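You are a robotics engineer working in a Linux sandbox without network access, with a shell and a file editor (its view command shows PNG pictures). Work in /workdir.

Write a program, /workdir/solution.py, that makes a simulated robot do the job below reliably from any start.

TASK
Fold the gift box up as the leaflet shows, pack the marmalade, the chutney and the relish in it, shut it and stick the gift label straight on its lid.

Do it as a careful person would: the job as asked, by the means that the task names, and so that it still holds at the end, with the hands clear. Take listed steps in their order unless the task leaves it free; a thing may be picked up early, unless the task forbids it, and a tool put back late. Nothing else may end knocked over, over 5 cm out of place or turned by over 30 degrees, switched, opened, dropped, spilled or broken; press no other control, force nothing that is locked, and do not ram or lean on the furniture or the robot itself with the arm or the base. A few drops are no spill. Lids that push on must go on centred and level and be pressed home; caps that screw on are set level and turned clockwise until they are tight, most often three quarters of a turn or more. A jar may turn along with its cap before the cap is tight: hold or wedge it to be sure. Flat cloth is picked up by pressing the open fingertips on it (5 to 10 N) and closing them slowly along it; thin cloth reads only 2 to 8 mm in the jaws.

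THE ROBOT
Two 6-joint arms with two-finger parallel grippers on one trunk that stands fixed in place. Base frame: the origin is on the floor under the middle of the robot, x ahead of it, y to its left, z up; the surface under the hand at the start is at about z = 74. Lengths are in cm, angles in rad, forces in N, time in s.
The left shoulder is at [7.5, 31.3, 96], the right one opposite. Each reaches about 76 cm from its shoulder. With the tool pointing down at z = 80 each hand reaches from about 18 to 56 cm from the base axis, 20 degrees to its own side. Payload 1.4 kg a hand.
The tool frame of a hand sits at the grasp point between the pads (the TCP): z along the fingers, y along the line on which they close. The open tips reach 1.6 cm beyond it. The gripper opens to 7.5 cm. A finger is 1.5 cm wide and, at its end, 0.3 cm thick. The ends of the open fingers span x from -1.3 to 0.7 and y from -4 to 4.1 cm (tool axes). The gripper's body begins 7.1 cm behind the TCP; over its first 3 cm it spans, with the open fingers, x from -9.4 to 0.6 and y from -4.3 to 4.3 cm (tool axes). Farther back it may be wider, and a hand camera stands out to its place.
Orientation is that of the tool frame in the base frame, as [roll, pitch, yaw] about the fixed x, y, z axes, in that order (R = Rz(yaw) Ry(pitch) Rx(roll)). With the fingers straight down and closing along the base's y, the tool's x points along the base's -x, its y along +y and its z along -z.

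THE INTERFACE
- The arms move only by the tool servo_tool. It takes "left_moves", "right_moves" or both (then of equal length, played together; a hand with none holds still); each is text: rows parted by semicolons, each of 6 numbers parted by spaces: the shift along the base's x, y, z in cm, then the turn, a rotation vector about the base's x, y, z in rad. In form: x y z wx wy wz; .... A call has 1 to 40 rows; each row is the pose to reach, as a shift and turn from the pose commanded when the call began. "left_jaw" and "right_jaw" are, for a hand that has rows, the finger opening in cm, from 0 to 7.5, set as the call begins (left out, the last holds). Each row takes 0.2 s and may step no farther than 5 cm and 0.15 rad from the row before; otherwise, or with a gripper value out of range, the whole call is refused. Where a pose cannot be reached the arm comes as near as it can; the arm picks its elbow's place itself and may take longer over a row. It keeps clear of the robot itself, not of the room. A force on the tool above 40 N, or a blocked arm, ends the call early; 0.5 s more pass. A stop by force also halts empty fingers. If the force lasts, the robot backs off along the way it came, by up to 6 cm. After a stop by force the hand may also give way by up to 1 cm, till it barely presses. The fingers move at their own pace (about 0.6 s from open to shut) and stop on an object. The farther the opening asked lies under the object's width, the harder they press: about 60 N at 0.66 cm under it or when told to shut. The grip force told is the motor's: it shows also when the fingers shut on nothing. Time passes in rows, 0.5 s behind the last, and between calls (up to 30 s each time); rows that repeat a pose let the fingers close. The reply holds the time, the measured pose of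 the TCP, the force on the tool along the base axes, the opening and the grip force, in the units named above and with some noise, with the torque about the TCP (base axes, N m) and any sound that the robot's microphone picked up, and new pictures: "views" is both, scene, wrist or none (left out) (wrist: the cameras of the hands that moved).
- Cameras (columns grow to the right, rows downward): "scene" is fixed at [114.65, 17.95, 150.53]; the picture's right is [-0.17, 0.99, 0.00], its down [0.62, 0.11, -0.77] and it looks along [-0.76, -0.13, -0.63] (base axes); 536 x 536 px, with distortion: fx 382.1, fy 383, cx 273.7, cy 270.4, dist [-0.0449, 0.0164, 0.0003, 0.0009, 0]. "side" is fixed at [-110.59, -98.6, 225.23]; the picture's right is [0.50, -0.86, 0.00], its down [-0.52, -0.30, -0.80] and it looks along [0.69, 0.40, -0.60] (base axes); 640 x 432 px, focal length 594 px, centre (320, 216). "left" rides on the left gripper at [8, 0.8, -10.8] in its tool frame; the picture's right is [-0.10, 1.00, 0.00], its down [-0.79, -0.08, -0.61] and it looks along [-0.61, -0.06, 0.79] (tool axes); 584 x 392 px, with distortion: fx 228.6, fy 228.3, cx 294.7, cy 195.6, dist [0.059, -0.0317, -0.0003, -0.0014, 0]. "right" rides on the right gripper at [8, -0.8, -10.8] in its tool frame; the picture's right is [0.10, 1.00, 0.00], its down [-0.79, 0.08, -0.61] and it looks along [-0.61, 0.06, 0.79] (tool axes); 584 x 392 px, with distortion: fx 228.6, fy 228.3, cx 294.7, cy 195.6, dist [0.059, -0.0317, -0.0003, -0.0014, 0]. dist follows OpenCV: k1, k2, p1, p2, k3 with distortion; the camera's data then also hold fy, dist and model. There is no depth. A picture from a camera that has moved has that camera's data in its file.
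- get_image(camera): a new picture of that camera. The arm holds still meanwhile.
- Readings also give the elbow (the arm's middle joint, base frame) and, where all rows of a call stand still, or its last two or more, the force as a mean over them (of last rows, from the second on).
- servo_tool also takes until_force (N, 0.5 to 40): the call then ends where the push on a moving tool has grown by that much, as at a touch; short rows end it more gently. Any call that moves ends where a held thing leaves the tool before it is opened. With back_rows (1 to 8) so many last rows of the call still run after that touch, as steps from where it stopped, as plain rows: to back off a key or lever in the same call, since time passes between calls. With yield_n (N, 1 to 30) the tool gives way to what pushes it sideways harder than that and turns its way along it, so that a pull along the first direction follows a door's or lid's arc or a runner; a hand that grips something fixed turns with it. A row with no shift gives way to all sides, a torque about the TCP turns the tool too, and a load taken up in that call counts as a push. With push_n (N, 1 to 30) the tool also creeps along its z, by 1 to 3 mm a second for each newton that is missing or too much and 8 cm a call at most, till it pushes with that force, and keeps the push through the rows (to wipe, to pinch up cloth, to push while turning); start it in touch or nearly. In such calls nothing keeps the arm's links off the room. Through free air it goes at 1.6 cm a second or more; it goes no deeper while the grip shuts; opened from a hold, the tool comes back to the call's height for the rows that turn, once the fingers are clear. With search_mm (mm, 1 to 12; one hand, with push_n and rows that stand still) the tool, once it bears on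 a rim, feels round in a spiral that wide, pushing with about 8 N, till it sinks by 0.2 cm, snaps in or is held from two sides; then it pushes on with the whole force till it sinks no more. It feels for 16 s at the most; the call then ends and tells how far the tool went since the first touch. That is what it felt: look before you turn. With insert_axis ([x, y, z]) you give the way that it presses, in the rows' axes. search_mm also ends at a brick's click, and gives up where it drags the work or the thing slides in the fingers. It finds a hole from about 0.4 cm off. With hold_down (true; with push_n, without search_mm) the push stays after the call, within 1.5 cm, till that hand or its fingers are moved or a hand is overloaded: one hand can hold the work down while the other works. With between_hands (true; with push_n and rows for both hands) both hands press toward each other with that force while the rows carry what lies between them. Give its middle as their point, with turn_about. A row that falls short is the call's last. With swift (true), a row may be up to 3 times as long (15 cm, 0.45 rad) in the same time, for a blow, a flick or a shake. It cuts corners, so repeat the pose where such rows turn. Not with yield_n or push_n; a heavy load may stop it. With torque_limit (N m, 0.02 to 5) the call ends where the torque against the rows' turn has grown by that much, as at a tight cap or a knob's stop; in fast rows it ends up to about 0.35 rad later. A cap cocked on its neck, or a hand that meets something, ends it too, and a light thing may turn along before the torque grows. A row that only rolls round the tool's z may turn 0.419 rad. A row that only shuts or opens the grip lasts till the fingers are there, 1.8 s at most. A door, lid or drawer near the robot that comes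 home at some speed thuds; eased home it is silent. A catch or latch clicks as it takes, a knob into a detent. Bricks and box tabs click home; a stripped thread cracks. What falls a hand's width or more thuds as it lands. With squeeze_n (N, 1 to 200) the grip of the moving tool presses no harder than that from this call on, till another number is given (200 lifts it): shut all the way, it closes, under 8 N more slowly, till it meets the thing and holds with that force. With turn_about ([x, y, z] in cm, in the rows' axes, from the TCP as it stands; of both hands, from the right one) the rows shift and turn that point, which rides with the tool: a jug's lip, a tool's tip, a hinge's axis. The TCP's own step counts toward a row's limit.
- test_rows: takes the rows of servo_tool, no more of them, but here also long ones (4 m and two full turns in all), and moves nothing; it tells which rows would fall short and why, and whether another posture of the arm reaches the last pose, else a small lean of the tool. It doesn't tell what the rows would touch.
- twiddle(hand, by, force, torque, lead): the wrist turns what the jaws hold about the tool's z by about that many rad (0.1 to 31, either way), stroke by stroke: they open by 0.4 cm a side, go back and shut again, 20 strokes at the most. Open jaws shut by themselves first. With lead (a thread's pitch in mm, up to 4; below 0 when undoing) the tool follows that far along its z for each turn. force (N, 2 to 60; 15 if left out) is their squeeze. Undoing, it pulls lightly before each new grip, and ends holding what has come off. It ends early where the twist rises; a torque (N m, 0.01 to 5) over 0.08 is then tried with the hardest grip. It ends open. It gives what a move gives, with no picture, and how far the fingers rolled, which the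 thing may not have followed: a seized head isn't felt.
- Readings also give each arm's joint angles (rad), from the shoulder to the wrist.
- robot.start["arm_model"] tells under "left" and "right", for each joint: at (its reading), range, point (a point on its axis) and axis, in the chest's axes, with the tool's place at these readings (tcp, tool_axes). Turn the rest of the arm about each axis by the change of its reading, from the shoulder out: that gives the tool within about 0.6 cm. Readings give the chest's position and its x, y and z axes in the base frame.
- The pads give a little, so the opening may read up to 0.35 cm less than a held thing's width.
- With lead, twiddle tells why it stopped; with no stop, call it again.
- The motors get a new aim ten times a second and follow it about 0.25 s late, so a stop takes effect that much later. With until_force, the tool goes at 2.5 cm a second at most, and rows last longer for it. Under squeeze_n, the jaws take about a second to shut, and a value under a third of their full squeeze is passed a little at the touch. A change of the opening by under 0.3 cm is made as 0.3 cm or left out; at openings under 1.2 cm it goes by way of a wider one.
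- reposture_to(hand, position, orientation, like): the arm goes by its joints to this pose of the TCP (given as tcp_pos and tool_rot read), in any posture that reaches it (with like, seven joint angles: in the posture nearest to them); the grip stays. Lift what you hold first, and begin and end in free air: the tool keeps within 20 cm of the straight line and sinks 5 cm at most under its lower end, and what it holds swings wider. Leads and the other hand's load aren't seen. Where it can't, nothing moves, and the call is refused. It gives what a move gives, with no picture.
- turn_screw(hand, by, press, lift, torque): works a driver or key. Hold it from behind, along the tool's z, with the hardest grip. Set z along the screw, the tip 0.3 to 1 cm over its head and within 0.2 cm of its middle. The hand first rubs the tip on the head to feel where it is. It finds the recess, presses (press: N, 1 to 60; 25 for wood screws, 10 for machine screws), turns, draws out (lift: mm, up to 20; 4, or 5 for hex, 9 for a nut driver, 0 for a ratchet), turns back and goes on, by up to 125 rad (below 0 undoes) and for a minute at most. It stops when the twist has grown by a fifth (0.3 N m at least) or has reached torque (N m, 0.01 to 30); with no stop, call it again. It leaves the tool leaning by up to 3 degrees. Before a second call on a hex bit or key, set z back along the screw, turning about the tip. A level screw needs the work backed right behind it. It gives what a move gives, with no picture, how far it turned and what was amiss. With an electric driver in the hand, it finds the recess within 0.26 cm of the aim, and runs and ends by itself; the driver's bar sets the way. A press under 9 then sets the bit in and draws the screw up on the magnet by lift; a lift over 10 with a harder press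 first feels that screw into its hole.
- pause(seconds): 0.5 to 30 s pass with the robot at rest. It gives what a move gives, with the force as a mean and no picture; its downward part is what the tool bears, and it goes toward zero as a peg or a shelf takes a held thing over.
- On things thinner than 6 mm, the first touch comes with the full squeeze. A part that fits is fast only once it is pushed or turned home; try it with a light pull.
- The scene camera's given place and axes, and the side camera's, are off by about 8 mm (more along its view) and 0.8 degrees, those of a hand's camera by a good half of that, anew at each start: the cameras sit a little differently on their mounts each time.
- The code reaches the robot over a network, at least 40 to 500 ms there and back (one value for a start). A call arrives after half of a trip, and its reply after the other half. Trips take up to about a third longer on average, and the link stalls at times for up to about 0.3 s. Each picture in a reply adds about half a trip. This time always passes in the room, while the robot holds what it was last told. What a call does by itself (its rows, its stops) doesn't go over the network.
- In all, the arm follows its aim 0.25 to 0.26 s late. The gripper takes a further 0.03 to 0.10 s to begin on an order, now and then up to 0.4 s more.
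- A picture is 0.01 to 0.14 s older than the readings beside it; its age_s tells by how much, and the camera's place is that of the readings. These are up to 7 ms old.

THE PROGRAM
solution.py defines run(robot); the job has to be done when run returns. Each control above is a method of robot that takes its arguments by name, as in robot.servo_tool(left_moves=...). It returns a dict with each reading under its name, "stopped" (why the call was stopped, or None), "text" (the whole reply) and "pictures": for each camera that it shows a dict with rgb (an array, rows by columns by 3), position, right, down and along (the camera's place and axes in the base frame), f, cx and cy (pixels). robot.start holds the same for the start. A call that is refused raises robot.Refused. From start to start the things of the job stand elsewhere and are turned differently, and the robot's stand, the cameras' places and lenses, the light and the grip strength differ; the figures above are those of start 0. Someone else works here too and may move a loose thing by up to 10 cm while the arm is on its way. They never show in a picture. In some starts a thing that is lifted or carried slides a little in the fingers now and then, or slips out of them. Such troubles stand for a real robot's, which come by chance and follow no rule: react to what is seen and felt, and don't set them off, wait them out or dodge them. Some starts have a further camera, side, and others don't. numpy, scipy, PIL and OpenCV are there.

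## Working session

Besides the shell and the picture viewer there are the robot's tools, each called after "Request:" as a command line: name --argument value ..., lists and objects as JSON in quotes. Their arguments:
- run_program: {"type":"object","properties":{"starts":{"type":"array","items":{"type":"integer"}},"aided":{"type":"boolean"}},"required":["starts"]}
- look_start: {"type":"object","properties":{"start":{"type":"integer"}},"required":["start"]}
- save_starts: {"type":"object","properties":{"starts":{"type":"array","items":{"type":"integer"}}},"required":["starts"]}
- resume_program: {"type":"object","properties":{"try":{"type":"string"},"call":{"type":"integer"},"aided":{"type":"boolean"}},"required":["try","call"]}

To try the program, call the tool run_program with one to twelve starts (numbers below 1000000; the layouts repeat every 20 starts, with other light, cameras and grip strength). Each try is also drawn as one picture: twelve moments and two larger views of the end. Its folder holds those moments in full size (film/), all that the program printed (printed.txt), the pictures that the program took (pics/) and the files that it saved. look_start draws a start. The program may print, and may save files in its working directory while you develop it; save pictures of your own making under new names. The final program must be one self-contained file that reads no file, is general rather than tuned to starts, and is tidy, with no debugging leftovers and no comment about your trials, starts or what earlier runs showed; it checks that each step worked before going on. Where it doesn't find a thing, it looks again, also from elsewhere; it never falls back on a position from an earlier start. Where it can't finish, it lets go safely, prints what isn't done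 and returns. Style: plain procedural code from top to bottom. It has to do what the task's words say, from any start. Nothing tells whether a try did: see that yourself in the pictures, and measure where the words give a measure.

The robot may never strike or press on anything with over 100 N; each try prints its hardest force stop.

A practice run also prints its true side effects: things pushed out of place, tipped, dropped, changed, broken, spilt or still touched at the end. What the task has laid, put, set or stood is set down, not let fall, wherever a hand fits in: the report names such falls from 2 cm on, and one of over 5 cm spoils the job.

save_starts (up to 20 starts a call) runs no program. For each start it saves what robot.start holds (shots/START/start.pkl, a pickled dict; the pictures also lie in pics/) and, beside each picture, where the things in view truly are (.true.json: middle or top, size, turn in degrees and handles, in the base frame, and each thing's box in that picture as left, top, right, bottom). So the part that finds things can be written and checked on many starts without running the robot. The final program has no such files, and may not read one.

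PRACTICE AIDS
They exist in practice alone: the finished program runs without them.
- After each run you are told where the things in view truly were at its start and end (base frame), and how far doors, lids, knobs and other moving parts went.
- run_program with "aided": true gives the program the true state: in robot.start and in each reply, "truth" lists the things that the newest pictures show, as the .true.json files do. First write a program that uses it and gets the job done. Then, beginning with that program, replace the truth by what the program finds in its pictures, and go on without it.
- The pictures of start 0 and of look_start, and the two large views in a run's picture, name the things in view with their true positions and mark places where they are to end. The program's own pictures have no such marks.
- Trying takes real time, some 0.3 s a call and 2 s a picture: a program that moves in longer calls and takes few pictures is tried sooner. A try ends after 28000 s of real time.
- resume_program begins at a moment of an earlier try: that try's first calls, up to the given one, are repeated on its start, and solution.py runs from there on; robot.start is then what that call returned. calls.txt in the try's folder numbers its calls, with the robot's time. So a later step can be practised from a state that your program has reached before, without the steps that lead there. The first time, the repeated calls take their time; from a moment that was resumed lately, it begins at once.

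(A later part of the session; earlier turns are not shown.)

```bash
cd /workdir && cat src/d_cam.py src/e_see.py src/f_things.py
```

```text
# ---------------------------------------------------------------- cameras

View = namedtuple('View', 'rgb pose lens dist name clear')  # clear is 0 where the robot may be in the picture, else 1
PLATFORM = np.array(balls(range(-5, 16, 4), range(-42, 43, 3), [83.5], 3.6, 0) + balls([0], [0], range(88, 170, 4), 5, 0))[:, :4]


def camera_pose(picture):
    return pose(np.array([picture['right'], picture['down'], picture['along']]).T, picture['position'])


def view_of(name, picture):
    """A picture with the best known pose of its camera."""
    lens = np.array([[picture['f'], 0, picture['cx']], [0, picture.get('fy', picture['f']), picture['cy']], [0, 0, 1]])
    T = where(name) @ S[name]['mount'] if name in SIDE else S['cameras'][name]
    view = View(np.asarray(picture['rgb']), T, lens, np.array(picture.get('dist', np.zeros(5)), float), name, np.ones(np.shape(picture['rgb'])[:2], np.float32))
    parts = [PLATFORM]
    for hand in SIDE:
        q = true_angles(hand)
        parts += [np.c_[body(hand, q, opening(hand)), RADII + 0.25], np.linspace([6, 30 * SIDE[hand], 92, 7], [*links(hand, q)[2][:3, 3], 6], 8)]
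    parts = np.concatenate(parts)
    for pixel, (x, y, depth), radius in zip(project(view, parts[:, :3]), apply(inv(T), parts[:, :3]), parts[:, 3]):
        if depth > 1.5 * radius:
            size = picture['f'] * radius / depth * np.array([np.linalg.norm([x, y, depth]) / depth, 1]) + 2
            cv2.ellipse(view.clear, pixel.round().astype(int).tolist(), size.astype(int).tolist(), np.arctan2(y, x) / DEG, 0, 360, 0, -1)
    return view


def look(name):
    return view_of(name, S['robot'].get_image(camera=name)['pictures'][name])


def project(view, points):
    x, y, z = np.moveaxis(apply(inv(view.pose), points), -1, 0)
    x, y = x / np.maximum(z, 0.01), y / np.maximum(z, 0.01)
    k1, k2, p1, p2, k3 = view.dist
    r2 = np.minimum(x * x + y * y, 2.6)
    scale = 1 + k1 * r2 + k2 * r2 ** 2 + k3 * r2 ** 3
    bent = np.stack([x * scale + 2 * p1 * x * y + p2 * (r2 + 2 * x * x), y * scale + p1 * (r2 + 2 * y * y) + 2 * p2 * x * y], -1)
    return np.where((x * x + y * y < 9)[..., None], bent * np.diag(view.lens)[:2] + view.lens[:2, 2], -999)


def rays(view, pixels):
    straight = cv2.undistortPoints(np.reshape(pixels, (-1, 1, 2)).astype(float), view.lens, view.dist)[:, 0]
    return np.c_[straight, np.ones(len(straight))] @ view.pose[:3, :3].T


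def on_level(view, pixels, z):
    way = rays(view, pixels)
    return view.pose[:3, 3] + way * (z - view.pose[2, 3]) / way[:, 2:]


def in_picture(view, pixels, border=3):
    return ((pixels > border) & (pixels < np.array(view.rgb.shape[1::-1]) - border)).all(-1)


def sample(image, pixels):
    """An image's values at an array of places, rows by columns by 2."""
    return cv2.remap(image, (pixels - 0.5).astype(np.float32), None, cv2.INTER_LINEAR, borderMode=cv2.BORDER_REPLICATE)

# ---------------------------------------------------------------- finding things

def rectangle(low_x, high_x, half):
    return np.array([(low_x, -half), (low_x, half), (high_x, half), (high_x, -half)])


def disc(radius, middle=(0, 0)):
    return radius * turn(EZ, np.arange(0, 360, 10) * DEG)[:, :2, 0] + middle


def hull(points):
    return cv2.convexHull(np.float32(points[:, :2]), clockwise=True)[:, 0].astype(float)


def hues(view):
    """The smoothed picture and its redness."""
    rgb = cv2.GaussianBlur(view.rgb.astype(np.float32), (0, 0), 0.6)
    return rgb, (rgb[..., 0] - rgb[..., 1]) / (rgb[..., 0] + rgb[..., 1] + 25)


def likeness(view, thing):
    """How much each pixel has the colour of a thing, from -1 to 1."""
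    rgb, red = hues(view)
    r, g, b = np.moveaxis(rgb, -1, 0)
    pale = (b + 10) / (g + 10)
    pale += 0.68 - np.median(np.r_[pale[(red > 0.03) & (red < 0.15) & (g > 130)], 0.68])
    tests = {'card': [np.where((red > 0.2) & (g - b < 0.17 * (r - b) + 4), 6 * red - 1.2, np.where((red > 0.03) & (g > 70), -1, -0.1))],
             'tray': [(150 - r) / 40, (r - b - 15) / 10],
             'marmalade': [(r - b - 100) / 30, (g - b - 30) / 20],
             'chutney': [(red - 0.16) / 0.08, (0.25 * (r - b) - g + b) / 6],
             'relish': [(g - r) / 15],
             'label': [(pale - 0.87) / 0.05, (g - 150) / 30],
             'feeder': [np.clip((pale - 0.82) / 0.08, 0, 1) * (g - 140) / 40],
             'leaflet': [(pale - 0.81) / 0.07, (g - 80) / 20]}
    return np.clip(np.min(tests[thing], 0), -1, 1).astype(np.float32)


def match(views, thing, shapes, level, around, spread, yaws, grain=0.5):
    """The level pose near a point at which weighted shapes best cover a thing's colour in the views, and how well they do, up to 1."""
    reach = int(max(np.linalg.norm(corners, axis=1).max() for corners, _ in shapes) / grain) + 2
    steps = grain * np.arange(-reach - int(spread / grain), reach + int(spread / grain) + 1)
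    ground = np.dstack(np.meshgrid(around[0] + steps, around[1] + steps, level))
    votes, counts = np.zeros((2, len(steps), len(steps)), np.float32)
    for view in views:
        pixels = project(view, ground)
        seen = in_picture(view, pixels) * sample(view.clear, pixels)
        votes += seen * sample(likeness(view, thing), pixels)
        counts += seen
    found, votes = [], cv2.GaussianBlur(votes / np.maximum(counts, 1), (0, 0), 0.12 / grain)
    for yaw in yaws:
        pattern = np.zeros((2 * reach + 1,) * 2, np.float32)
        for corners, weight in shapes:
            cv2.fillPoly(pattern, [np.round(16 * (corners @ turn(EZ, yaw)[:2, :2].T / grain + reach)).astype(np.int32)], weight, shift=4)
        _, best, _, at = cv2.minMaxLoc(cv2.matchTemplate(votes, pattern, cv2.TM_CCORR))
        found.append((pose(turn(EZ, yaw), ground[at[1] + reach, at[0] + reach]), best / np.abs(pattern).sum()))
    return max(found, key=lambda one: one[1])


HALF = [(-11.1, 0), (-11.4, .7), (-12.1, 1.0), (-12.09, 9.5), (-11.88, 9.5), (-11.73, 12.16), (-10.29, 14.7), (-6.5, 14.7), (-6.1, 14.25), (-5.78, 14.25),
        (-5.78, 16.33), (-5.38, 16.33), (-5.38, 17), (-5.08, 23.2), (5.08, 23.2), (5.38, 17), (5.38, 16.33), (5.78, 16.33), (5.78, 14.25), (6.1, 14.25), (6.5, 14.7), (10.29, 14.7),
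        (11.75, 12.16), (11.9, 9.5), (12.13, 9.5), (12.45, 8.72), (12.78, 10.45), (13.88, 11.94), (15.37, 13.19), (16.98, 14.25), (20.42, 14.25), (22.38, 8.72), (23.13, 8.72),
        (23.13, 8.25), (26.9, 8.25), (27.9, 7.98), (28.63, 7.25), (28.89, 6.25), (28.89, 0)]
OUTLINE = np.array(whole(HALF))


def edge_samples(poly, gap=0.6, least=1.2, trim=0.35):
    P, N = [], []
    for a, b, n in zip(poly, np.roll(poly, -1, 0), edge_normals(poly)):
        L = np.linalg.norm(b - a)
        if L < least: continue
        for s in np.linspace(trim, L - trim, max(2, int(L / gap))):
            P.append(a + s * (b - a) / L); N.append(n)
    return np.array(P), np.array(N)


def blank_edges(view, reach):
    P, N = edge_samples(OUTLINE)
    keep = ~((np.abs(P[:, 1]) > 23) & (np.abs(np.abs(P[:, 0]) - 3) < 1.4))
    P, N = P[keep], N[keep]
    facing = ((view.pose[:2, 3] - P) * N).sum(1) > 0
    X = np.c_[P, np.where(facing, 0, CARD)]
    uv = project(view, X)
    t = project(view, X + 0.1 * np.c_[-N[:, 1], N[:, 0], 0 * facing]) - uv
    n = np.c_[t[:, 1], -t[:, 0]] / (np.linalg.norm(t, axis=1)[:, None] + 1e-9)
    n *= np.sign(((project(view, X + 0.1 * np.c_[N, 0 * facing]) - uv) * n).sum(1))[:, None]
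    f, red = hues(view)
    s = np.arange(-reach - 4, reach + 4.01, 0.5)
    line = uv[:, None] + s[None, :, None] * n[:, None]
    r, g = sample(red, line), sample(f[..., 1], line)
    k = np.arange(8, len(s) - 8)
    inner, outer = (r[:, k - 6] + r[:, k - 8]) / 2, (r[:, k + 6] + r[:, k + 8]) / 2
    score = (r[:, k - 2] - r[:, k + 2]) * (inner > 0.36) * (outer < 0.3) * (g[:, k + 6] > g[:, k - 6] + 20) * (outer > 0.02) * (1 - 0.3 * np.abs(s[k]) / reach)
    best = k[score.argmax(1)]
    rows = np.arange(len(P))[:, None]
    w = sample((view.rgb[..., 1].astype(np.float32) / 255) ** 2.2, line)[rows, best[:, None] + np.arange(-6, 7)]
    lo, hi = w[:, :2].mean(1), w[:, -2:].mean(1)
    frac = np.clip((w - lo[:, None]) / (hi - lo + 1e-6)[:, None], -0.3, 1.3)
    found = uv + (s[best] + 0.5 * (6.8 - frac.sum(1)))[:, None] * n
    ok = (score.max(1) > 0.08) & in_picture(view, found, 5)
    return X[ok], found[ok], n[ok]


def sight_blank(view):
    """A camera's pose in the frame of the flat blank and the weight of that knowledge, if the blank shows well."""
    blank = match([view], 'card', [(OUTLINE, 1)], TABLE, S['box'][:2, 3], 14, heading(S['box']) + np.arange(-24, 25, 2) * DEG)[0]
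    view = view._replace(pose=inv(blank) @ view.pose)
    for reach in (16, 10, 5, 3, 2):
        points, pixels, normals = blank_edges(view, reach)
        if len(points) < 70:
            return None
        fit = least_squares(lambda x: np.r_[((project(view._replace(pose=nudge(view.pose, x)), points) - pixels) * normals).sum(1), x / [3, 3, 3, 0.15, 0.15, 0.15]],
                            np.zeros(6), loss='cauchy', f_scale=reach / 4)
        view = view._replace(pose=nudge(view.pose, fit.x))
    if np.percentile(np.abs(fit.fun), 80) > 0.7:
        return None
    doubt = 0.3 * np.linalg.inv(fit.jac.T @ fit.jac + 1e-6 * np.eye(6)) + np.diag([0.04] * 3 + [0.0015] * 3) ** 2
    return view.pose, np.linalg.cholesky(np.linalg.inv(doubt)).T


def solve_arms(sights):
    """Finds the joints' offsets, the places of the shoulders and cameras and the blank's pose that fit the hands' sights of the blank."""
    blank, mounts = S['box'], {hand: S[hand]['mount'] for hand in SIDE}
    homes = {hand: ik(hand, pose(DOWN, [33, 30 * s, 85]))[0] for hand, s in SIDE.items()}  # here the readings tell the tool's place best
    sagged = {hand: q + unread(hand, q) for hand, q in homes.items()}

    def misses(x):
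        S['box'] = blank @ pose(turn(EZ, x[2]), [x[0], x[1], 0])
        parts = [x[3:] / np.tile([0.45 * DEG] * 3 + [2.5 * DEG] * 3 + [0.3, 0.3, 0.65] + [0.3 * DEG] * 3 + [0.15] * 3, 2)]
        for hand, errors in zip(SIDE, x[3:].reshape(2, -1)):
            base = placed(turn(EY, -0.83 * DEG), as_read(hand, homes[hand])[:3, 3] + errors[12:], as_read(hand, sagged[hand] + errors[:6])[:3, 3])
            S[hand].update(offset=errors[:6], mount=nudge(mounts[hand], errors[6:12]), base=base, stand=base)
            angles, cameras, weights = map(np.array, zip(*sights[hand]))
            miss = np.linalg.inv(S['box'] @ cameras) @ fk(hand, angles + errors[:6]) @ S[hand]['mount']
            parts.append((weights @ np.c_[miss[:, :3, 3], logrot(miss[:, :3, :3])][..., None]).ravel())
        return np.concatenate(parts)
    fit = least_squares(misses, np.zeros(33), loss='soft_l1', f_scale=2)
    log('cal %.2f n=%d' % (np.sqrt(np.mean(misses(fit.x) ** 2)), sum(map(len, sights.values()))))
    for hand in SIDE:
        anchor(hand)


def viewpoint(hand, targets, eye, roll=None):
    """A step that has a hand's camera at about eye, with the targets in its picture and clear of the fingers; roll is a wish for the last joint."""
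    eyes = eye + np.mgrid[-9:10:3, -9:10:4.5, -4:9:4].reshape(3, -1, 1).transpose(1, 2, 0)
    along = unit(unit(targets - eyes).mean(1, keepdims=True))
    sideways = unit(np.cross(along, EX + 0.01 * EY))
    turns = np.concatenate([turn(EZ, np.arange(0, 360, 20) * DEG) @ turn(EY, pitch * DEG) for pitch in (18, 27)])
    poses = placed(np.stack([np.cross(sideways, along), sideways, along], -1) @ turns, eyes, S[hand]['mount'][:3, 3]).reshape(-1, 4, 4)
    cameras, (q, margin), now = poses @ S[hand]['mount'], ik(hand, poses), ik(hand, where(hand))[0]
    x, y, z = np.moveaxis(apply(np.linalg.inv(cameras), targets), -1, 0)
    lost = ((abs(x) > 1.2 * z) | (y < -0.8 * z) | (y > 0.33 * z)).mean(1) + 0.5 * ((abs(x) < 0.6 * z) & (y > -0.1 * z)).mean(1)
    costs = np.linalg.norm(cameras[:, :3, 3] - eye, axis=1) + 80 * lost + 999 * (margin < 0.13) + (3 * np.linalg.norm(q - now, axis=1) + 2 * abs(q[:, 5]) if roll is None else 12 * abs(q[:, 5] - roll))
    steps = Step(poses[np.argsort(costs)[:500]], S[hand]['goal'].jaw)
    roomy = slack_of_reachable(hand, steps) > 1.2
    return steps._replace(pose=steps.pose[roomy.argmax()]) if roomy.any() else parked(hand)


def look_at(hand, target, away, roll=None):
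    travel({hand: [viewpoint(hand, target + np.c_[disc(7), np.zeros(36)], target + away, roll)]})
    return look(hand)


def calibrate():
    """Learns the errors of the arms and of the cameras from many looks at the flat blank, and gives those looks."""
    S['box'], fit = match([view_of(*item) for item in S['robot'].start['pictures'].items()], 'card', [(OUTLINE, 1)], TABLE, (40, 0), 45, np.arange(-90, 91, 3) * DEG)
    S['blocks'] = {'things': Block(np.eye(4), [0, -99, 0], [99, 99, TABLE + 8]), 'leaflet': Block(np.eye(4), [S['box'][0, 3] + 30, -99, 0], [199, 99, TABLE + 28])}
    target, sights, looks = apply(S['box'], [4, 0, 0]), {hand: [] for hand in SIDE}, []
    travel({hand: [parked(hand)._replace(jaw=0)] for hand in SIDE})
    for hand, s in SIDE.items():
        for x, y, z, roll in [(8, 24, 22, -1.6), (-6, 10, 32, -0.9), (6, 8, 28, 0), (-8, 16, 24, 0.6), (-4, 4, 30, 1.5), (4, 20, 28, 1.3)]:
            looks.append((look_at(hand, target, [x, s * y, z], roll), true_angles(hand)))
            sight = sight_blank(looks[-1][0])
            sights[hand] += [(true_angles(hand), *sight)] if sight else []
        park(hand)
    solve_arms(sights)
    views = [view._replace(pose=fk(view.name, q + S[view.name]['offset']) @ S[view.name]['mount']) for view, q in looks]
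    for name in list(S['cameras']):
        view = look(name)
        sight = sight_blank(view)
        del S['cameras'][name]
        if sight:
            S['cameras'][name] = S['box'] @ sight[0]
            views.append(view._replace(pose=S['cameras'][name]))
    return views


# ---------------------------------------------------------------- the things round the box

JARS = ('marmalade', 'chutney', 'relish')
JAR_RADIUS, JAR_HEIGHT, JAR_TOP = 2.2, 4.2, 78.8
TRAY = rectangle(-13, 13, 5.5)
LABEL, LABEL_LEVEL = rectangle(-4.25, 4.25, 3), 81.5  # its frame lies in its middle, with x toward the top of its lettering


def find_leaflet(views):
    shapes = [(rectangle(-2.5, 1.5, 24), -1), (rectangle(0, 2.5, 21), 1)]
    return match(views, 'leaflet', shapes, TABLE, S['box'][:2, 3] + [40, 0], 35, np.arange(-45, 46, 2) * DEG)


def find_tray(views):
    shapes = [(rectangle(-16, 16, 8.5), -1), (TRAY, 1), (rectangle(-10, 10, 2), 0)]
    return match(views, 'tray', shapes, TABLE + 0.8, (45, 0), 70, np.arange(0, 180, 3) * DEG)


def find_feeder(views):
    shapes = [(rectangle(-1, 9.5, 5.8), -0.6), (LABEL, 1)]
    return match(views, 'feeder', shapes, LABEL_LEVEL, (45, 0), 75, np.arange(0, 360, 6) * DEG)


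def find_jar(views, name, around, spread):
    """The lid must have the jar's colour, and what lies round the jar must not."""
    foot = np.r_[around, JAR_TOP - JAR_HEIGHT]
    leans = [(view.pose[:2, 3] - around) * JAR_HEIGHT / (view.pose[2, 3] - foot[2]) for view in views]
    shapes = [(disc(3.4), -1), (hull(np.r_[disc(JAR_RADIUS), disc(2, np.mean(leans, 0))]), 0), (disc(JAR_RADIUS), 1)]
    return match(views, name, shapes, JAR_TOP, around, spread, [0], 0.1)


def find_label(views, near):
    shapes = [(LABEL + 0.6 * np.sign(LABEL), -1), (LABEL, 1), (LABEL - 0.9 * np.sign(LABEL), 0)]
    return match(views, 'label', shapes, near[2, 3], near[:2, 3], 2, heading(near) + np.arange(-18, 18.1, 0.75) * DEG, 0.05)


def jar_block(place):
    return Block(shift(place), [-2, -2, -JAR_HEIGHT], [2, 2, 0])


def in_box(point):
    return outside(PANELS['base'].corners, apply(inv(S['box']), point)) < -1


def packed(name):
    return in_box(S['blocks'][name].pose[:3, 3])


def note_jar(name, place):
    """A jar stands on the tray, on the box's floor or on the table."""
    floors = [level for T, corners, level in [(S['blocks']['tray'].pose, TRAY, 0.6), (S['box'], PANELS['base'].corners, CARD)] if outside(corners, apply(inv(T), [*place, TABLE])) < 0]
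    S['blocks'][name] = jar_block([*place, TABLE + JAR_HEIGHT + max(floors, default=0)])


def note_tray(tray):
    S['blocks']['tray'] = Block(tray, [-13.5, -6, -1], [13.5, 6, 0.5])


def note_label(label):
    S['blocks']['feeder'] = Block(label, [-1.2, -6, -7.5], [9.8, 6, -0.4])


def find_things(views):
    (leaflet, _), (tray, _), (label, _) = find_leaflet(views), find_tray(views), find_feeder(views)
    S['blocks'] = {'leaflet': Block(leaflet @ pose(turn(EY, 26 * DEG), ZERO), [-0.5, -22, 0], [16, 22, 32])}
    note_tray(tray)
    S['seen'] = card_state()
    note_label(label)
    for name in JARS:
        note_jar(name, find_jar(views, name, tray[:2, 3], 20)[0][:2, 3])
    feet = [(S['box'], OUTLINE), (leaflet, rectangle(0, 10, 21)), (tray, TRAY), (label, rectangle(-1, 9.5, 5.8))]
    S['table'] = hull(np.concatenate([corners @ T[:2, :2].T + T[:2, 3] for T, corners in feet]))
```

```bash
cd /workdir && cat src/f_track.py src/k_job.py
```

```text
# ---------------------------------------------------------------- following the card
# A state of the card: x, y, the base's turn and each further panel's fold, in degrees.

NAMES = list(PANELS)
STATE = ['x', 'y'] + NAMES


def card_marks():
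    """Points on the edges and points within the panels: the panel's number, the place, the way out of the panel and the number of the crease that it lies on, if any."""
    edges, faces = [], []
    for k, (name, panel) in enumerate(PANELS.items()):
        points, normals = edge_samples(panel.corners, 0.9, 1, 0.4)
        kin = [j for j, near in enumerate(PANELS) if near == panel.parent or PANELS[near].parent == name]
        creases = np.max([max(j, k) * (outside(PANELS[NAMES[j]].corners, points + 0.2 * normals) < 0) for j in kin], 0)
        edges += [(k, *points[n], CARD / 2, *normals[n], 0, j) for n, j in enumerate(creases) if n % 2 or not j]
        faces += [(k, *point, CARD / 2, 0, 0, 0, 0) for depth in (0.7, 2.5) for point in (points - depth * normals)[creases == 0][::2] if outside(panel.corners, point) < -0.6]
    return np.array(edges), np.array(faces)


EDGE_MARKS, FACE_MARKS = card_marks()


def edge_marks(states):
    """The marks on cut edges and on creases that are folded."""
    folds = np.abs(states[:, 2 + EDGE_MARKS[:, 7].astype(int)]).max(0)
    return EDGE_MARKS[(EDGE_MARKS[:, 7] == 0) | (folds > 45)]


def card_cues(view):
    """For each pixel, how much it is card, and how plain an edge of the card is there, as a tensor over the edge's direction."""
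    rgb, red = hues(view)
    card = likeness(view, 'card')
    shades = np.dstack([np.clip(red, 0.2, 0.6) / 0.02, np.log(rgb[..., 0] + 25) / 0.05])
    dx, dy = (cv2.Sobel(shades, -1, 1 - k, k) / 8 for k in (0, 1))
    tensor = np.dstack([(dx * dx).sum(2), 2 * (dx * dy).sum(2), (dy * dy).sum(2)])
    tensor *= ((cv2.dilate(card, np.ones((5, 5))) > 0) / (tensor[..., 0] + tensor[..., 2] + 2))[..., None]
    return np.dstack([card, tensor - [0.2, 0, 0.2]]).astype(np.float32) * view.clear[..., None]


def state_frames(states):
    frames = {'base': pose(turn(EZ, states[:, 2] * DEG), states[:, :3] * [1, 1, 0] + TABLE * EZ)}
    for name, angles in zip(NAMES[1:], states.T[3:]):
        panel = PANELS[name]
        frames[name] = frames[panel.parent] @ placed(turn([panel.out[1], -panel.out[0], 0], angles * DEG), panel.hinge, panel.hinge)
    return np.stack(list(frames.values()), 1)


def place_marks(frames, marks, eye):
    """Where the marks lie on the faces that are turned to an eye, the ways out of the panels and the faces' normals."""
    own = frames[:, marks[:, 0].astype(int), :3]
    points, out = (np.einsum('kpij,pj->kpi', own[..., :3], part) for part in (marks[:, 1:4], marks[:, 4:7]))
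    facing = own[..., 2] * np.sign(((eye - points - own[..., 3]) * own[..., 2]).sum(2, keepdims=True))
    return points + own[..., 3] + facing * CARD / 2, out, facing


def across_edges(view, points, out, facing):
    """The marks' pixels, and the ways in the picture that lead straight out over their edges."""
    pixels = project(view, points)
    along = project(view, points + 0.1 * np.cross(facing, out)) - pixels
    return pixels, along[..., ::-1] * [-1, 1] / np.sqrt((along ** 2).sum(-1, keepdims=True) + 0.003)


def in_sight(frames, marks, points, out, eye):
    """Which marks an eye sees as edges, and which of them lie on the outline of the whole card."""
    seen, outermost = np.ones((2, *points.shape[:2]), bool)
    for panel, back in zip(PANELS.values(), np.linalg.inv(frames).swapaxes(0, 1)):
        far, near = apply(back, points + 0.25 * out), apply(back, eye[None])
        above, eye_above = far[..., 2:] - CARD / 2, near[..., 2:] - CARD / 2
        passing = outside(panel.corners, far + (near - far) * above / (above - eye_above + 1e-9)) > 0
        seen &= passing | (above * np.sign(eye_above) > -0.1)[..., 0]
        outermost &= passing
    return outermost | seen & (marks[:, 7] == 0), outermost


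def agreement(sights, states, panels=NAMES, edges=True, alike=False):
    """How well each of the states puts some panels where the pictures show card and edges of card."""
    frames, numbers = state_frames(states), [NAMES.index(name) for name in panels]
    on_edges, on_faces = (marks[np.isin(marks[:, 0], numbers)] for marks in (edge_marks(states), FACE_MARKS))
    total, own = np.zeros(len(states)), slice(1 if alike else None)
    for view, cues in sights:
        eye = view.pose[:3, 3]
        points, _, facing = place_marks(frames, on_faces, eye)
        pixels, breadth = project(view, points), np.minimum(2 * (facing * unit(eye - points)).sum(2), 0.5)
        total += (breadth * np.minimum(sample(cues, pixels)[..., 0], not edges) * in_picture(view, pixels) + np.minimum(points[..., 2] - TABLE - 0.2, 0)).sum(1)
        if edges:
            marks = place_marks(frames, on_edges, eye)
            pixels, ways = across_edges(view, *marks)
            plain = (sample(cues, pixels)[..., 1:] * ways[..., [0, 0, 1]] * ways[..., [0, 1, 1]]).sum(2)
            total += (plain * in_picture(view, pixels) * in_sight(frames[own], on_edges, marks[0][own], marks[1][own], eye)[0]).sum(1)
    return total


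def varied(state, names, changes):
    states = np.tile(state, (len(changes) + 1, 1))
    states[1:, [STATE.index(name) for name in names]] += changes
    return states


def seek_pose(sights, state, sizes, reach=1, **options):
    for size in sizes:
        states = varied(state, STATE[:3], size * np.mgrid[(slice(-reach, reach + 1),) * 3].reshape(3, -1).T * [1, 1, 2.5])
        state = states[agreement(sights, states, alike=True, **options).argmax()]
    return state


def seek_folds(sights, state, expected, guesses):
    for name in filter(lambda name: 'top' not in name and not fast(name), NAMES[1:]):
        flaps = [flap for flap in NAMES if PANELS[flap].parent == name and not PANELS[flap].out @ PANELS[name].out]
        creases, angles = [name], np.arange(-60, 181 if 'inner' in name else 140, 20 / panel_length(name))[:, None]
        if 'inner' in name:
            creases, angles = [name, PANELS[name].parent], angles * [1, 0] + np.interp(angles, [45, 180], [0, 90]) * [-1, 1]
        states = varied(state, creases, angles - [state[STATE.index(crease)] for crease in creases])
        strange = np.abs(states - np.clip(states, *np.sort(guesses, 0)[[0, -1]]))
        doubt = 0.5 * np.log1p(((states - expected) / 10) ** 2) + np.clip(0.2 * strange - 3, 0, 10)
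        state = states[np.argmax(agreement(sights, states, [name] + flaps) - doubt[:, 3:].sum(1))]
    return state


def edge_offsets(view, pixels, ways, reach):
    """How far out from each pixel the card's red ends, and how plainly, up to 1."""
    steps = np.arange(-2 * reach, 2 * reach + 0.1, 0.5)
    red = np.clip(sample(hues(view)[1], pixels[:, None] + steps[:, None] * ways[:, None]), 0.1, 0.55)
    middles = steps[1:-1]
    falls = np.maximum(red[:, :-2] - red[:, 2:], 0)
    peaks = middles[(falls * np.exp(-0.5 * (middles / reach) ** 2)).argmax(1)]
    falls = (falls * (np.abs(middles - peaks[:, None]) < 1.2)) ** 2 + 1e-9
    return falls @ middles / falls.sum(1), np.clip(np.sqrt(falls.max(1)) / 0.04 - 1, 0, 1) * in_picture(view, pixels) * sample(view.clear, pixels[None])[0]


def refine_card(views, state, guess, reaches=(3, 2.5, 2, 1.5, 1.5)):
    """Fits a state and the cameras' poses closely to the card's edges; gives it, the share of the edges in sight that were found, and those poses."""
    first, count, tweaks = np.where(np.abs(guess - state) < 15, guess, state), len(state), np.zeros((len(views), 6))
    doubts = np.ravel([[0.12] * 3 + [0.25 * DEG] * 3 if view.name in SIDE else [0.12] * 3 + [0.03 * DEG] * 3 for view in views])
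    edges = edge_marks(state[None])
    for reach in reaches:
        frames, rows, misses, shares = state_frames(varied(state, STATE, 0.02 * np.eye(count))), [], [], []
        for k, view in enumerate(views):
            view = view._replace(pose=nudge(view.pose, tweaks[k]))
            marks = place_marks(frames, edges, view.pose[:3, 3])
            pixels, ways = across_edges(view, *marks)
            slopes = np.zeros((count + tweaks.size, len(edges), 2))
            slopes[:count] = (pixels[1:] - pixels[0]) / 0.02
            slopes[count + 6 * k:][:6] = [(project(view._replace(pose=nudge(view.pose, step)), marks[0][0]) - pixels[0]) / 1e-4 for step in 1e-4 * np.eye(6)]
            (seen,), (outermost,) = in_sight(frames[:1], edges, marks[0][:1], marks[1][:1], view.pose[:3, 3]) & (np.ptp(marks[2], axis=0).max(1) < 0.5)
            offsets, plain = edge_offsets(view, pixels[0], ways[0], reach)
            weights = seen * plain / (1 + (3 * offsets / reach) ** 2)
            rows.append(((slopes * ways[0]).sum(2) * np.sqrt(weights)).T)
            misses.append(offsets * np.sqrt(weights))
            shares.append([weights @ outermost, (outermost * in_picture(view, pixels[0]) * sample(view.clear, pixels[:1])[0]).sum() + 1])
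        flat = (np.abs(state) < 3) & (np.arange(count) > 2) & ((reach < 2) | (np.abs(guess) < 3))
        spreads = np.r_[np.where(flat | list(map(fast, STATE)), 0.5, 15), doubts]
        wanted = np.r_[first * ~flat - state, -tweaks.ravel()]
        change = np.linalg.lstsq(np.concatenate(rows + [np.diag(1 / spreads)]), np.concatenate(misses + [wanted / spreads]), rcond=None)[0]
        state, tweaks = state + change[:count], tweaks + change[count:].reshape(-1, 6)
    return state, np.divide(*np.sum(shares, 0)), [nudge(view.pose, tweak) for view, tweak in zip(views, tweaks)]


def fit_card(views, guesses):
    """The state of the card that the views show, sought from each guess in turn till one fits well, and how well it fits."""
    cues = list(map(card_cues, views))
    rough, coarse = ([(view, cv2.GaussianBlur(cue, (0, 0), blur)) for view, cue in zip(views, cues)] for blur in (4, 1.6))
    found = []
    for moved in (0.6, 3, 0):
        for guess in guesses:
            state = seek_pose(rough, seek_pose(rough, guess, [3], 4, edges=False), [1.5, 1.5, 0.7], edges=False) if moved > 1 else guess
            state = seek_folds(coarse, seek_pose(coarse, state, [0.6] * bool(moved), 2), guess, guesses)
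            found.append(refine_card(views, seek_folds(coarse, seek_pose(coarse, state, [0.5, 0.25]), guess, guesses), guess)[:2])
            if found[-1][1] > 0.55:
                return found[-1]
    return max(found, key=lambda one: one[1])


def card_state():
    return np.array([*S['box'][:2, 3], heading(S['box']) / DEG] + [S['folds'][name] for name in NAMES[1:]], float)


def note_box(T):
    """The jars in the box go along with it."""
    for name in filter(packed, JARS):
        S['blocks'][name] = jar_block(apply(T @ inv(S['box']), S['blocks'][name].pose[:3, 3]))
    S['box'] = T


def track(views, least):
    """Takes the box's pose and its folds from the views, if they fit at least so well."""
    state, fit = fit_card(views, [card_state(), S['seen']])
    tracked(state, fit)
    if fit > least:
        note_box(on_table(*state[:3] * [1, 1, DEG]))
        S['folds'].update(zip(NAMES[1:], state[3:]))
        S['folds'].update(dict.fromkeys(filter(fast, NAMES), 90))
        S.update(seen=card_state(), views=views, most={name: max(S['most'][name], S['folds'][name]) for name in NAMES})
    return fit > least


def turn_cameras(hands, points, offset):
    """Takes hands to places near an offset from the box, mirrored for the right hand, from which their cameras see some points."""
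    for hand in hands:
        let_go(hand)
    steps, goals = {}, {hand: S[hand]['goal'] for hand in hands}
    for hand in hands:
        steps[hand] = viewpoint(hand, points, S['box'][:3, 3] + np.multiply(offset, [1, SIDE[hand], 1]))
        set_goal(hand, steps[hand])
    for hand in hands:
        set_goal(hand, goals[hand])
    travel({hand: [steps[hand]] for hand in hands})


def survey(hands=tuple(SIDE)):
    """Looks how the box stands and how far each crease is folded, from other places too if need be. A hand that holds the box leaves it last."""
    if not S['robot']:
        return travel({hand: [parked(hand)] for hand in hands})
    rims = place_marks(state_frames(card_state()[None]), EDGE_MARKS[EDGE_MARKS[:, 7] == 0][::4], ZERO)[0][0]
    for *offset, least in [(-6, 19, 30, 0.37), (4, 14, 34, 0.34), (-10, 26, 36, 0.3), (0, 24, 28, 0.26)]:
        last = [hand for hand in hands if S[hand]['holding']] or list(filter(busy, hands))
        try:
            for some in filter(None, [[hand for hand in hands if hand not in last], last]):
                turn_cameras(some, rims, offset)
        except Trouble as trouble:
            note('TROUBLE in survey %s' % trouble)
            for hand in last:
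                let_go(hand)
            continue
        for hand in hands:
            anchor(hand)
        if track([look(name) for name in [*hands, *S['cameras']]], least):
            return
    raise Trouble('the box is not to be made out')


def box_unmoved(hands):
    """Tells from a glance whether the box is where it is thought to be; if so, the hands make up for the little that they are off until they travel again."""
    if not S['robot']:
        return True
    views = [look(name) for name in [*hands, *S['cameras']][:3]]
    state, fit, cameras = refine_card(views, card_state(), card_state(), (6, 4, 3, 2, 1.5))
    errors = [S['box'] @ inv(on_table(*state[:3] * [1, 1, DEG])) @ camera @ inv(view.pose) for view, camera in zip(views, cameras)]
    slips = {hand: (error @ where(hand) - where(hand))[:3, 3] * [1, 1, 0] for hand, error in zip(hands, errors)}
    log('glance %.2f' % fit, *[slip[:2] for slip in slips.values()])
    if fit < 0.22 or np.abs(list(slips.values())).max() > 1:
        return False
    for hand in hands:
        S[hand]['base'] = shift(0.85 * slips[hand]) @ S[hand]['base']
    return True


def approach(plans):
    travel(plans)
    check(box_unmoved(plans), 'the box has been moved')


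# ---------------------------------------------------------------- finding room for each job

# What a hand does, with which further arguments, and where the box (x, y, degrees) stands well for the left hand to do it, and what that hand had best be able to do there next.
Job = namedtuple('Job', 'do hand args home then', defaults=(park,))
PLACES = np.mgrid[24:51:2, -24:25:3, -48:49:8].reshape(3, -1).T


def either(do, home, *args):
    return [Job(do, hand, args, home) for hand in SIDE]


def rehearse(caution, *actions):
    """Tells whether there is room for some actions, by going through them in thought."""
    real = dict(S)
    S.update(deepcopy({key: real[key] for key in ('left', 'right', 'folds', 'blocks', 'tries')}), robot=None, caution=caution)
    try:
        for action in actions:
            action()
        return True
    except Trouble as trouble:
        real['why'] = str(trouble)
        return False
    finally:
        S.clear()
        S.update(real)


def recall(job):
    """A job that has failed several times is not tried again with the same hand and the box in the same place."""
    places = [box for key, box in S['tries'] if key == job[:3]]
    S['retry'] = len(places)
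    if sum(np.less(apart(box, S['box']), (3, 0.15)).all() for box in places) >= S['patience']:
        raise Trouble('a step fails again and again')


def actions(job):
    return partial(recall, job), partial(job.do, job.hand, *job.args), survey, partial(job.then, job.hand)


def box_room(poses, changes=None):
    """How far the card is from the things about it, for a stack of poses of the box."""
    rims = [apply(frame, np.c_[corners, 0 * corners[:, 0]]) for name, frame in panel_frames({**(changes or {}), 'box': np.eye(4)}).items() for corners in [edge_samples(PANELS[name].corners, 2.5, 0, 0)[0]]]
    points = apply(poses, np.concatenate(rims))
    return np.min([block_distance(block, points).min(-1) for name, block in [*S['blocks'].items(), (None, TRUNK[0])] if name not in JARS or not packed(name)], 0)


def relocate(hand, target):
    if locked(hand) and S['folds']['lid'] < 20:
        carry_box(hand, target)
    else:
        slide_box(target)


def find_place(jobs, room, caution, count):
    """A way to move the box to where one of the jobs can be done; so many of the places with that much room are gone through."""
    here = np.array([*S['box'][:2, 3], heading(S['box']) / DEG])
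    places, least = PLACES, min(room / 1.5, box_room(S['box'][None])[0] - 0.2)
    for part in (1, 0.5, 0.25, 0.75, 0.1):
        x, y, yaw = (here + part * (places - here)).T
        places = places[box_room(pose(turn(EZ, yaw * DEG), np.c_[x, y, 0 * x + TABLE])) > (room if part == 1 else least)]

    def distance(place):
        return np.linalg.norm((places - place) * [1.2, 0.5, 0.25], axis=1)
    hands = sorted(SIDE, key=locked, reverse=True)[:max(1, sum(map(locked, SIDE)))]
    costs = np.array([distance(np.multiply(job.home, [1, SIDE[job.hand], SIDE[job.hand]])) + 0.4 * distance(here) for job in jobs])
    for n in range(min(count, costs.size)):
        row, column = np.unravel_index(costs.argmin(), costs.shape)
        job, target = jobs[row], on_table(*places[column] * [1, 1, DEG])
        costs[row] += 20 * np.exp(-distance(places[column]) / 2)
        if rehearse(caution, partial(note_box, target), survey, *actions(job)):
            for hand in hands:
                if rehearse(0, partial(relocate, hand, target)):
                    note('move %s c%.1f n%d' % (places[column], caution, n))
                    return partial(relocate, hand, target)


def next_action(ranks):
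    """One of the jobs, or else a move of the box to where one can be done; a later rank of jobs is a last resort."""
    for jobs in filter(None, ranks):
        for job in jobs:
            if rehearse(0, *actions(job)):
                note('%s %s %s' % (job.do.__name__, job.hand[0], short(job.args[0]) if job.args else ''))
                recall(job)
                return job[:3], actions(job)[1]
        log('no room:', S['why'])
        if action := find_place(jobs, 1.5, 0.8, 20) or find_place(jobs, 1.2, 0.1, 50) or find_place(jobs, 0.5, 0, 100):
            return jobs[0][:2], action


def work(ranks):
    """Takes one step toward getting a job done, and looks at the outcome. If no step is to be found, it looks again and will try what has failed before."""
    if found := next_action(ranks):
        key, action = found
        S['tries'].append((key, S['box']))
        check(sum(key == tried for tried, _ in S['tries']) < 14, 'a step has failed again and again')
        try:
            action()
        except Trouble as trouble:
            note('TROUBLE %s' % trouble)
            for hand in SIDE:
                S[hand]['laden'] = False
    else:
        S['patience'] += 3
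        if S['patience'] > 13 or not S['robot']:
            raise Trouble('there is no room on the table to go on')
    survey()


# ---------------------------------------------------------------- the job

def tried(do):
    return any(key[0] == do and len(key) > 2 for key, _ in S['tries'])


def wall_jobs():
    folds, jobs = S['folds'], []
    if folds['front'] < 9 + 7 * tried(sweep_over):
        jobs += either(pinch_up, (41, 2, 5), 'front', (-6, -3, 3, 6))
    elif S['most']['front'] < 62:
        jobs += either(sweep_over, (42, 0, -5), 'front', (-6, -3, 3, 6), 148)
    if folds['back'] < 15 and folds['tuck'] < 10 + 6 * tried(raise_back):
        jobs += either(pinch_up, (33, 0, 30), 'tuck', (-5.5, -3, 0, 3, 5.5))
    elif folds['back'] < 15:
        jobs += either(raise_back, (33, 0, 30))
    elif S['most']['back'] < 52:
        jobs += either(push_back_wall, (38, 0, 15))
    return jobs


def ear_jobs():
    ears = [(hand, hand + ear) for hand in SIDE if not locked(hand) for ear in (' front ear', ' back ear')]
    return [Job(fold_ear, hand, (name,), (40, 0, 0)) for hand, name in ears if S['most'][name] < 72 or S['folds'][name] < 62]


def side_jobs():
    """A side is raised only if there is a place where it can be closed, for it is in the way of closing the other one."""
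    sides = [hand for hand in SIDE if not locked(hand)]
    closing = {hand: Job(close_side, hand, (), (39, -6, 4) if len(sides) == 2 else (42, -4, -3)) for hand in sides}
    raising = [Job(raise_side, hand, (), (41, -8, -3)) for hand in sides if S['folds'][hand + ' outer'] <= 24]
    yield [closing[hand] for hand in sides if S['folds'][hand + ' outer'] > 24]
    yield [job._replace(then=close_side) for job in raising]
    yield [job for job in raising if rehearse(0, partial(note_fold, job.hand + ' outer', 82), partial(work, [[closing[job.hand]]]))]


def fold_box():
    while jobs := [Job(pinch_up, hand, (hand + ' inner', (-1, 0, 1)), (34, 0, 0)) for hand in SIDE if roll(hand) < 9 and S['folds']['back'] + S['folds']['front'] < 20]:
        work([jobs])
    while not all(map(locked, SIDE)):
        if jobs := wall_jobs() or ear_jobs():
            work([jobs])
        else:
            work(side_jobs())


def pack_jars():
    for name, spot in zip(JARS, [(1.7, -4.7), (-0.7, 0), (1.7, 4.7)]):
        while not packed(name):
            work([either(pack_jar, (38, 3, 0), name, spot)])
            if S['robot']:
                seen, fit = find_jar(S['views'][:2], name, S['blocks'][name].pose[:2, 3], 3); log('seat', name, fit, inbox(seen[:3, 3]), inbox(TRUTH[name]['centre']) if name in TRUTH else '')
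                if fit > 0.5:
                    note_jar(name, seen[:2, 3])


def shut_box():
    while (folds := S['folds'])['lid'] < 87:
        if folds['lid'] > 62 and folds['tuck'] > 85:
            work([either(press_lid, (38, 0, 0))])
        elif folds['tuck'] < 48 or min(folds['left wing'], folds['right wing']) < 90:
            work([either(crease_flaps, (38, 0, 0))])
        else:
            work([either(shut_lid, (40, 0, 0))])


def move_label(hand):
    take_label(hand)
    stick_label(hand)


def label_box():
    while not (labelled() if S['robot'] else S.get('stuck')):
        work([either(move_label, (40, 0, -20))])


def main():
    for step in (fold_box, pack_jars, shut_box, label_box):
        step()
```

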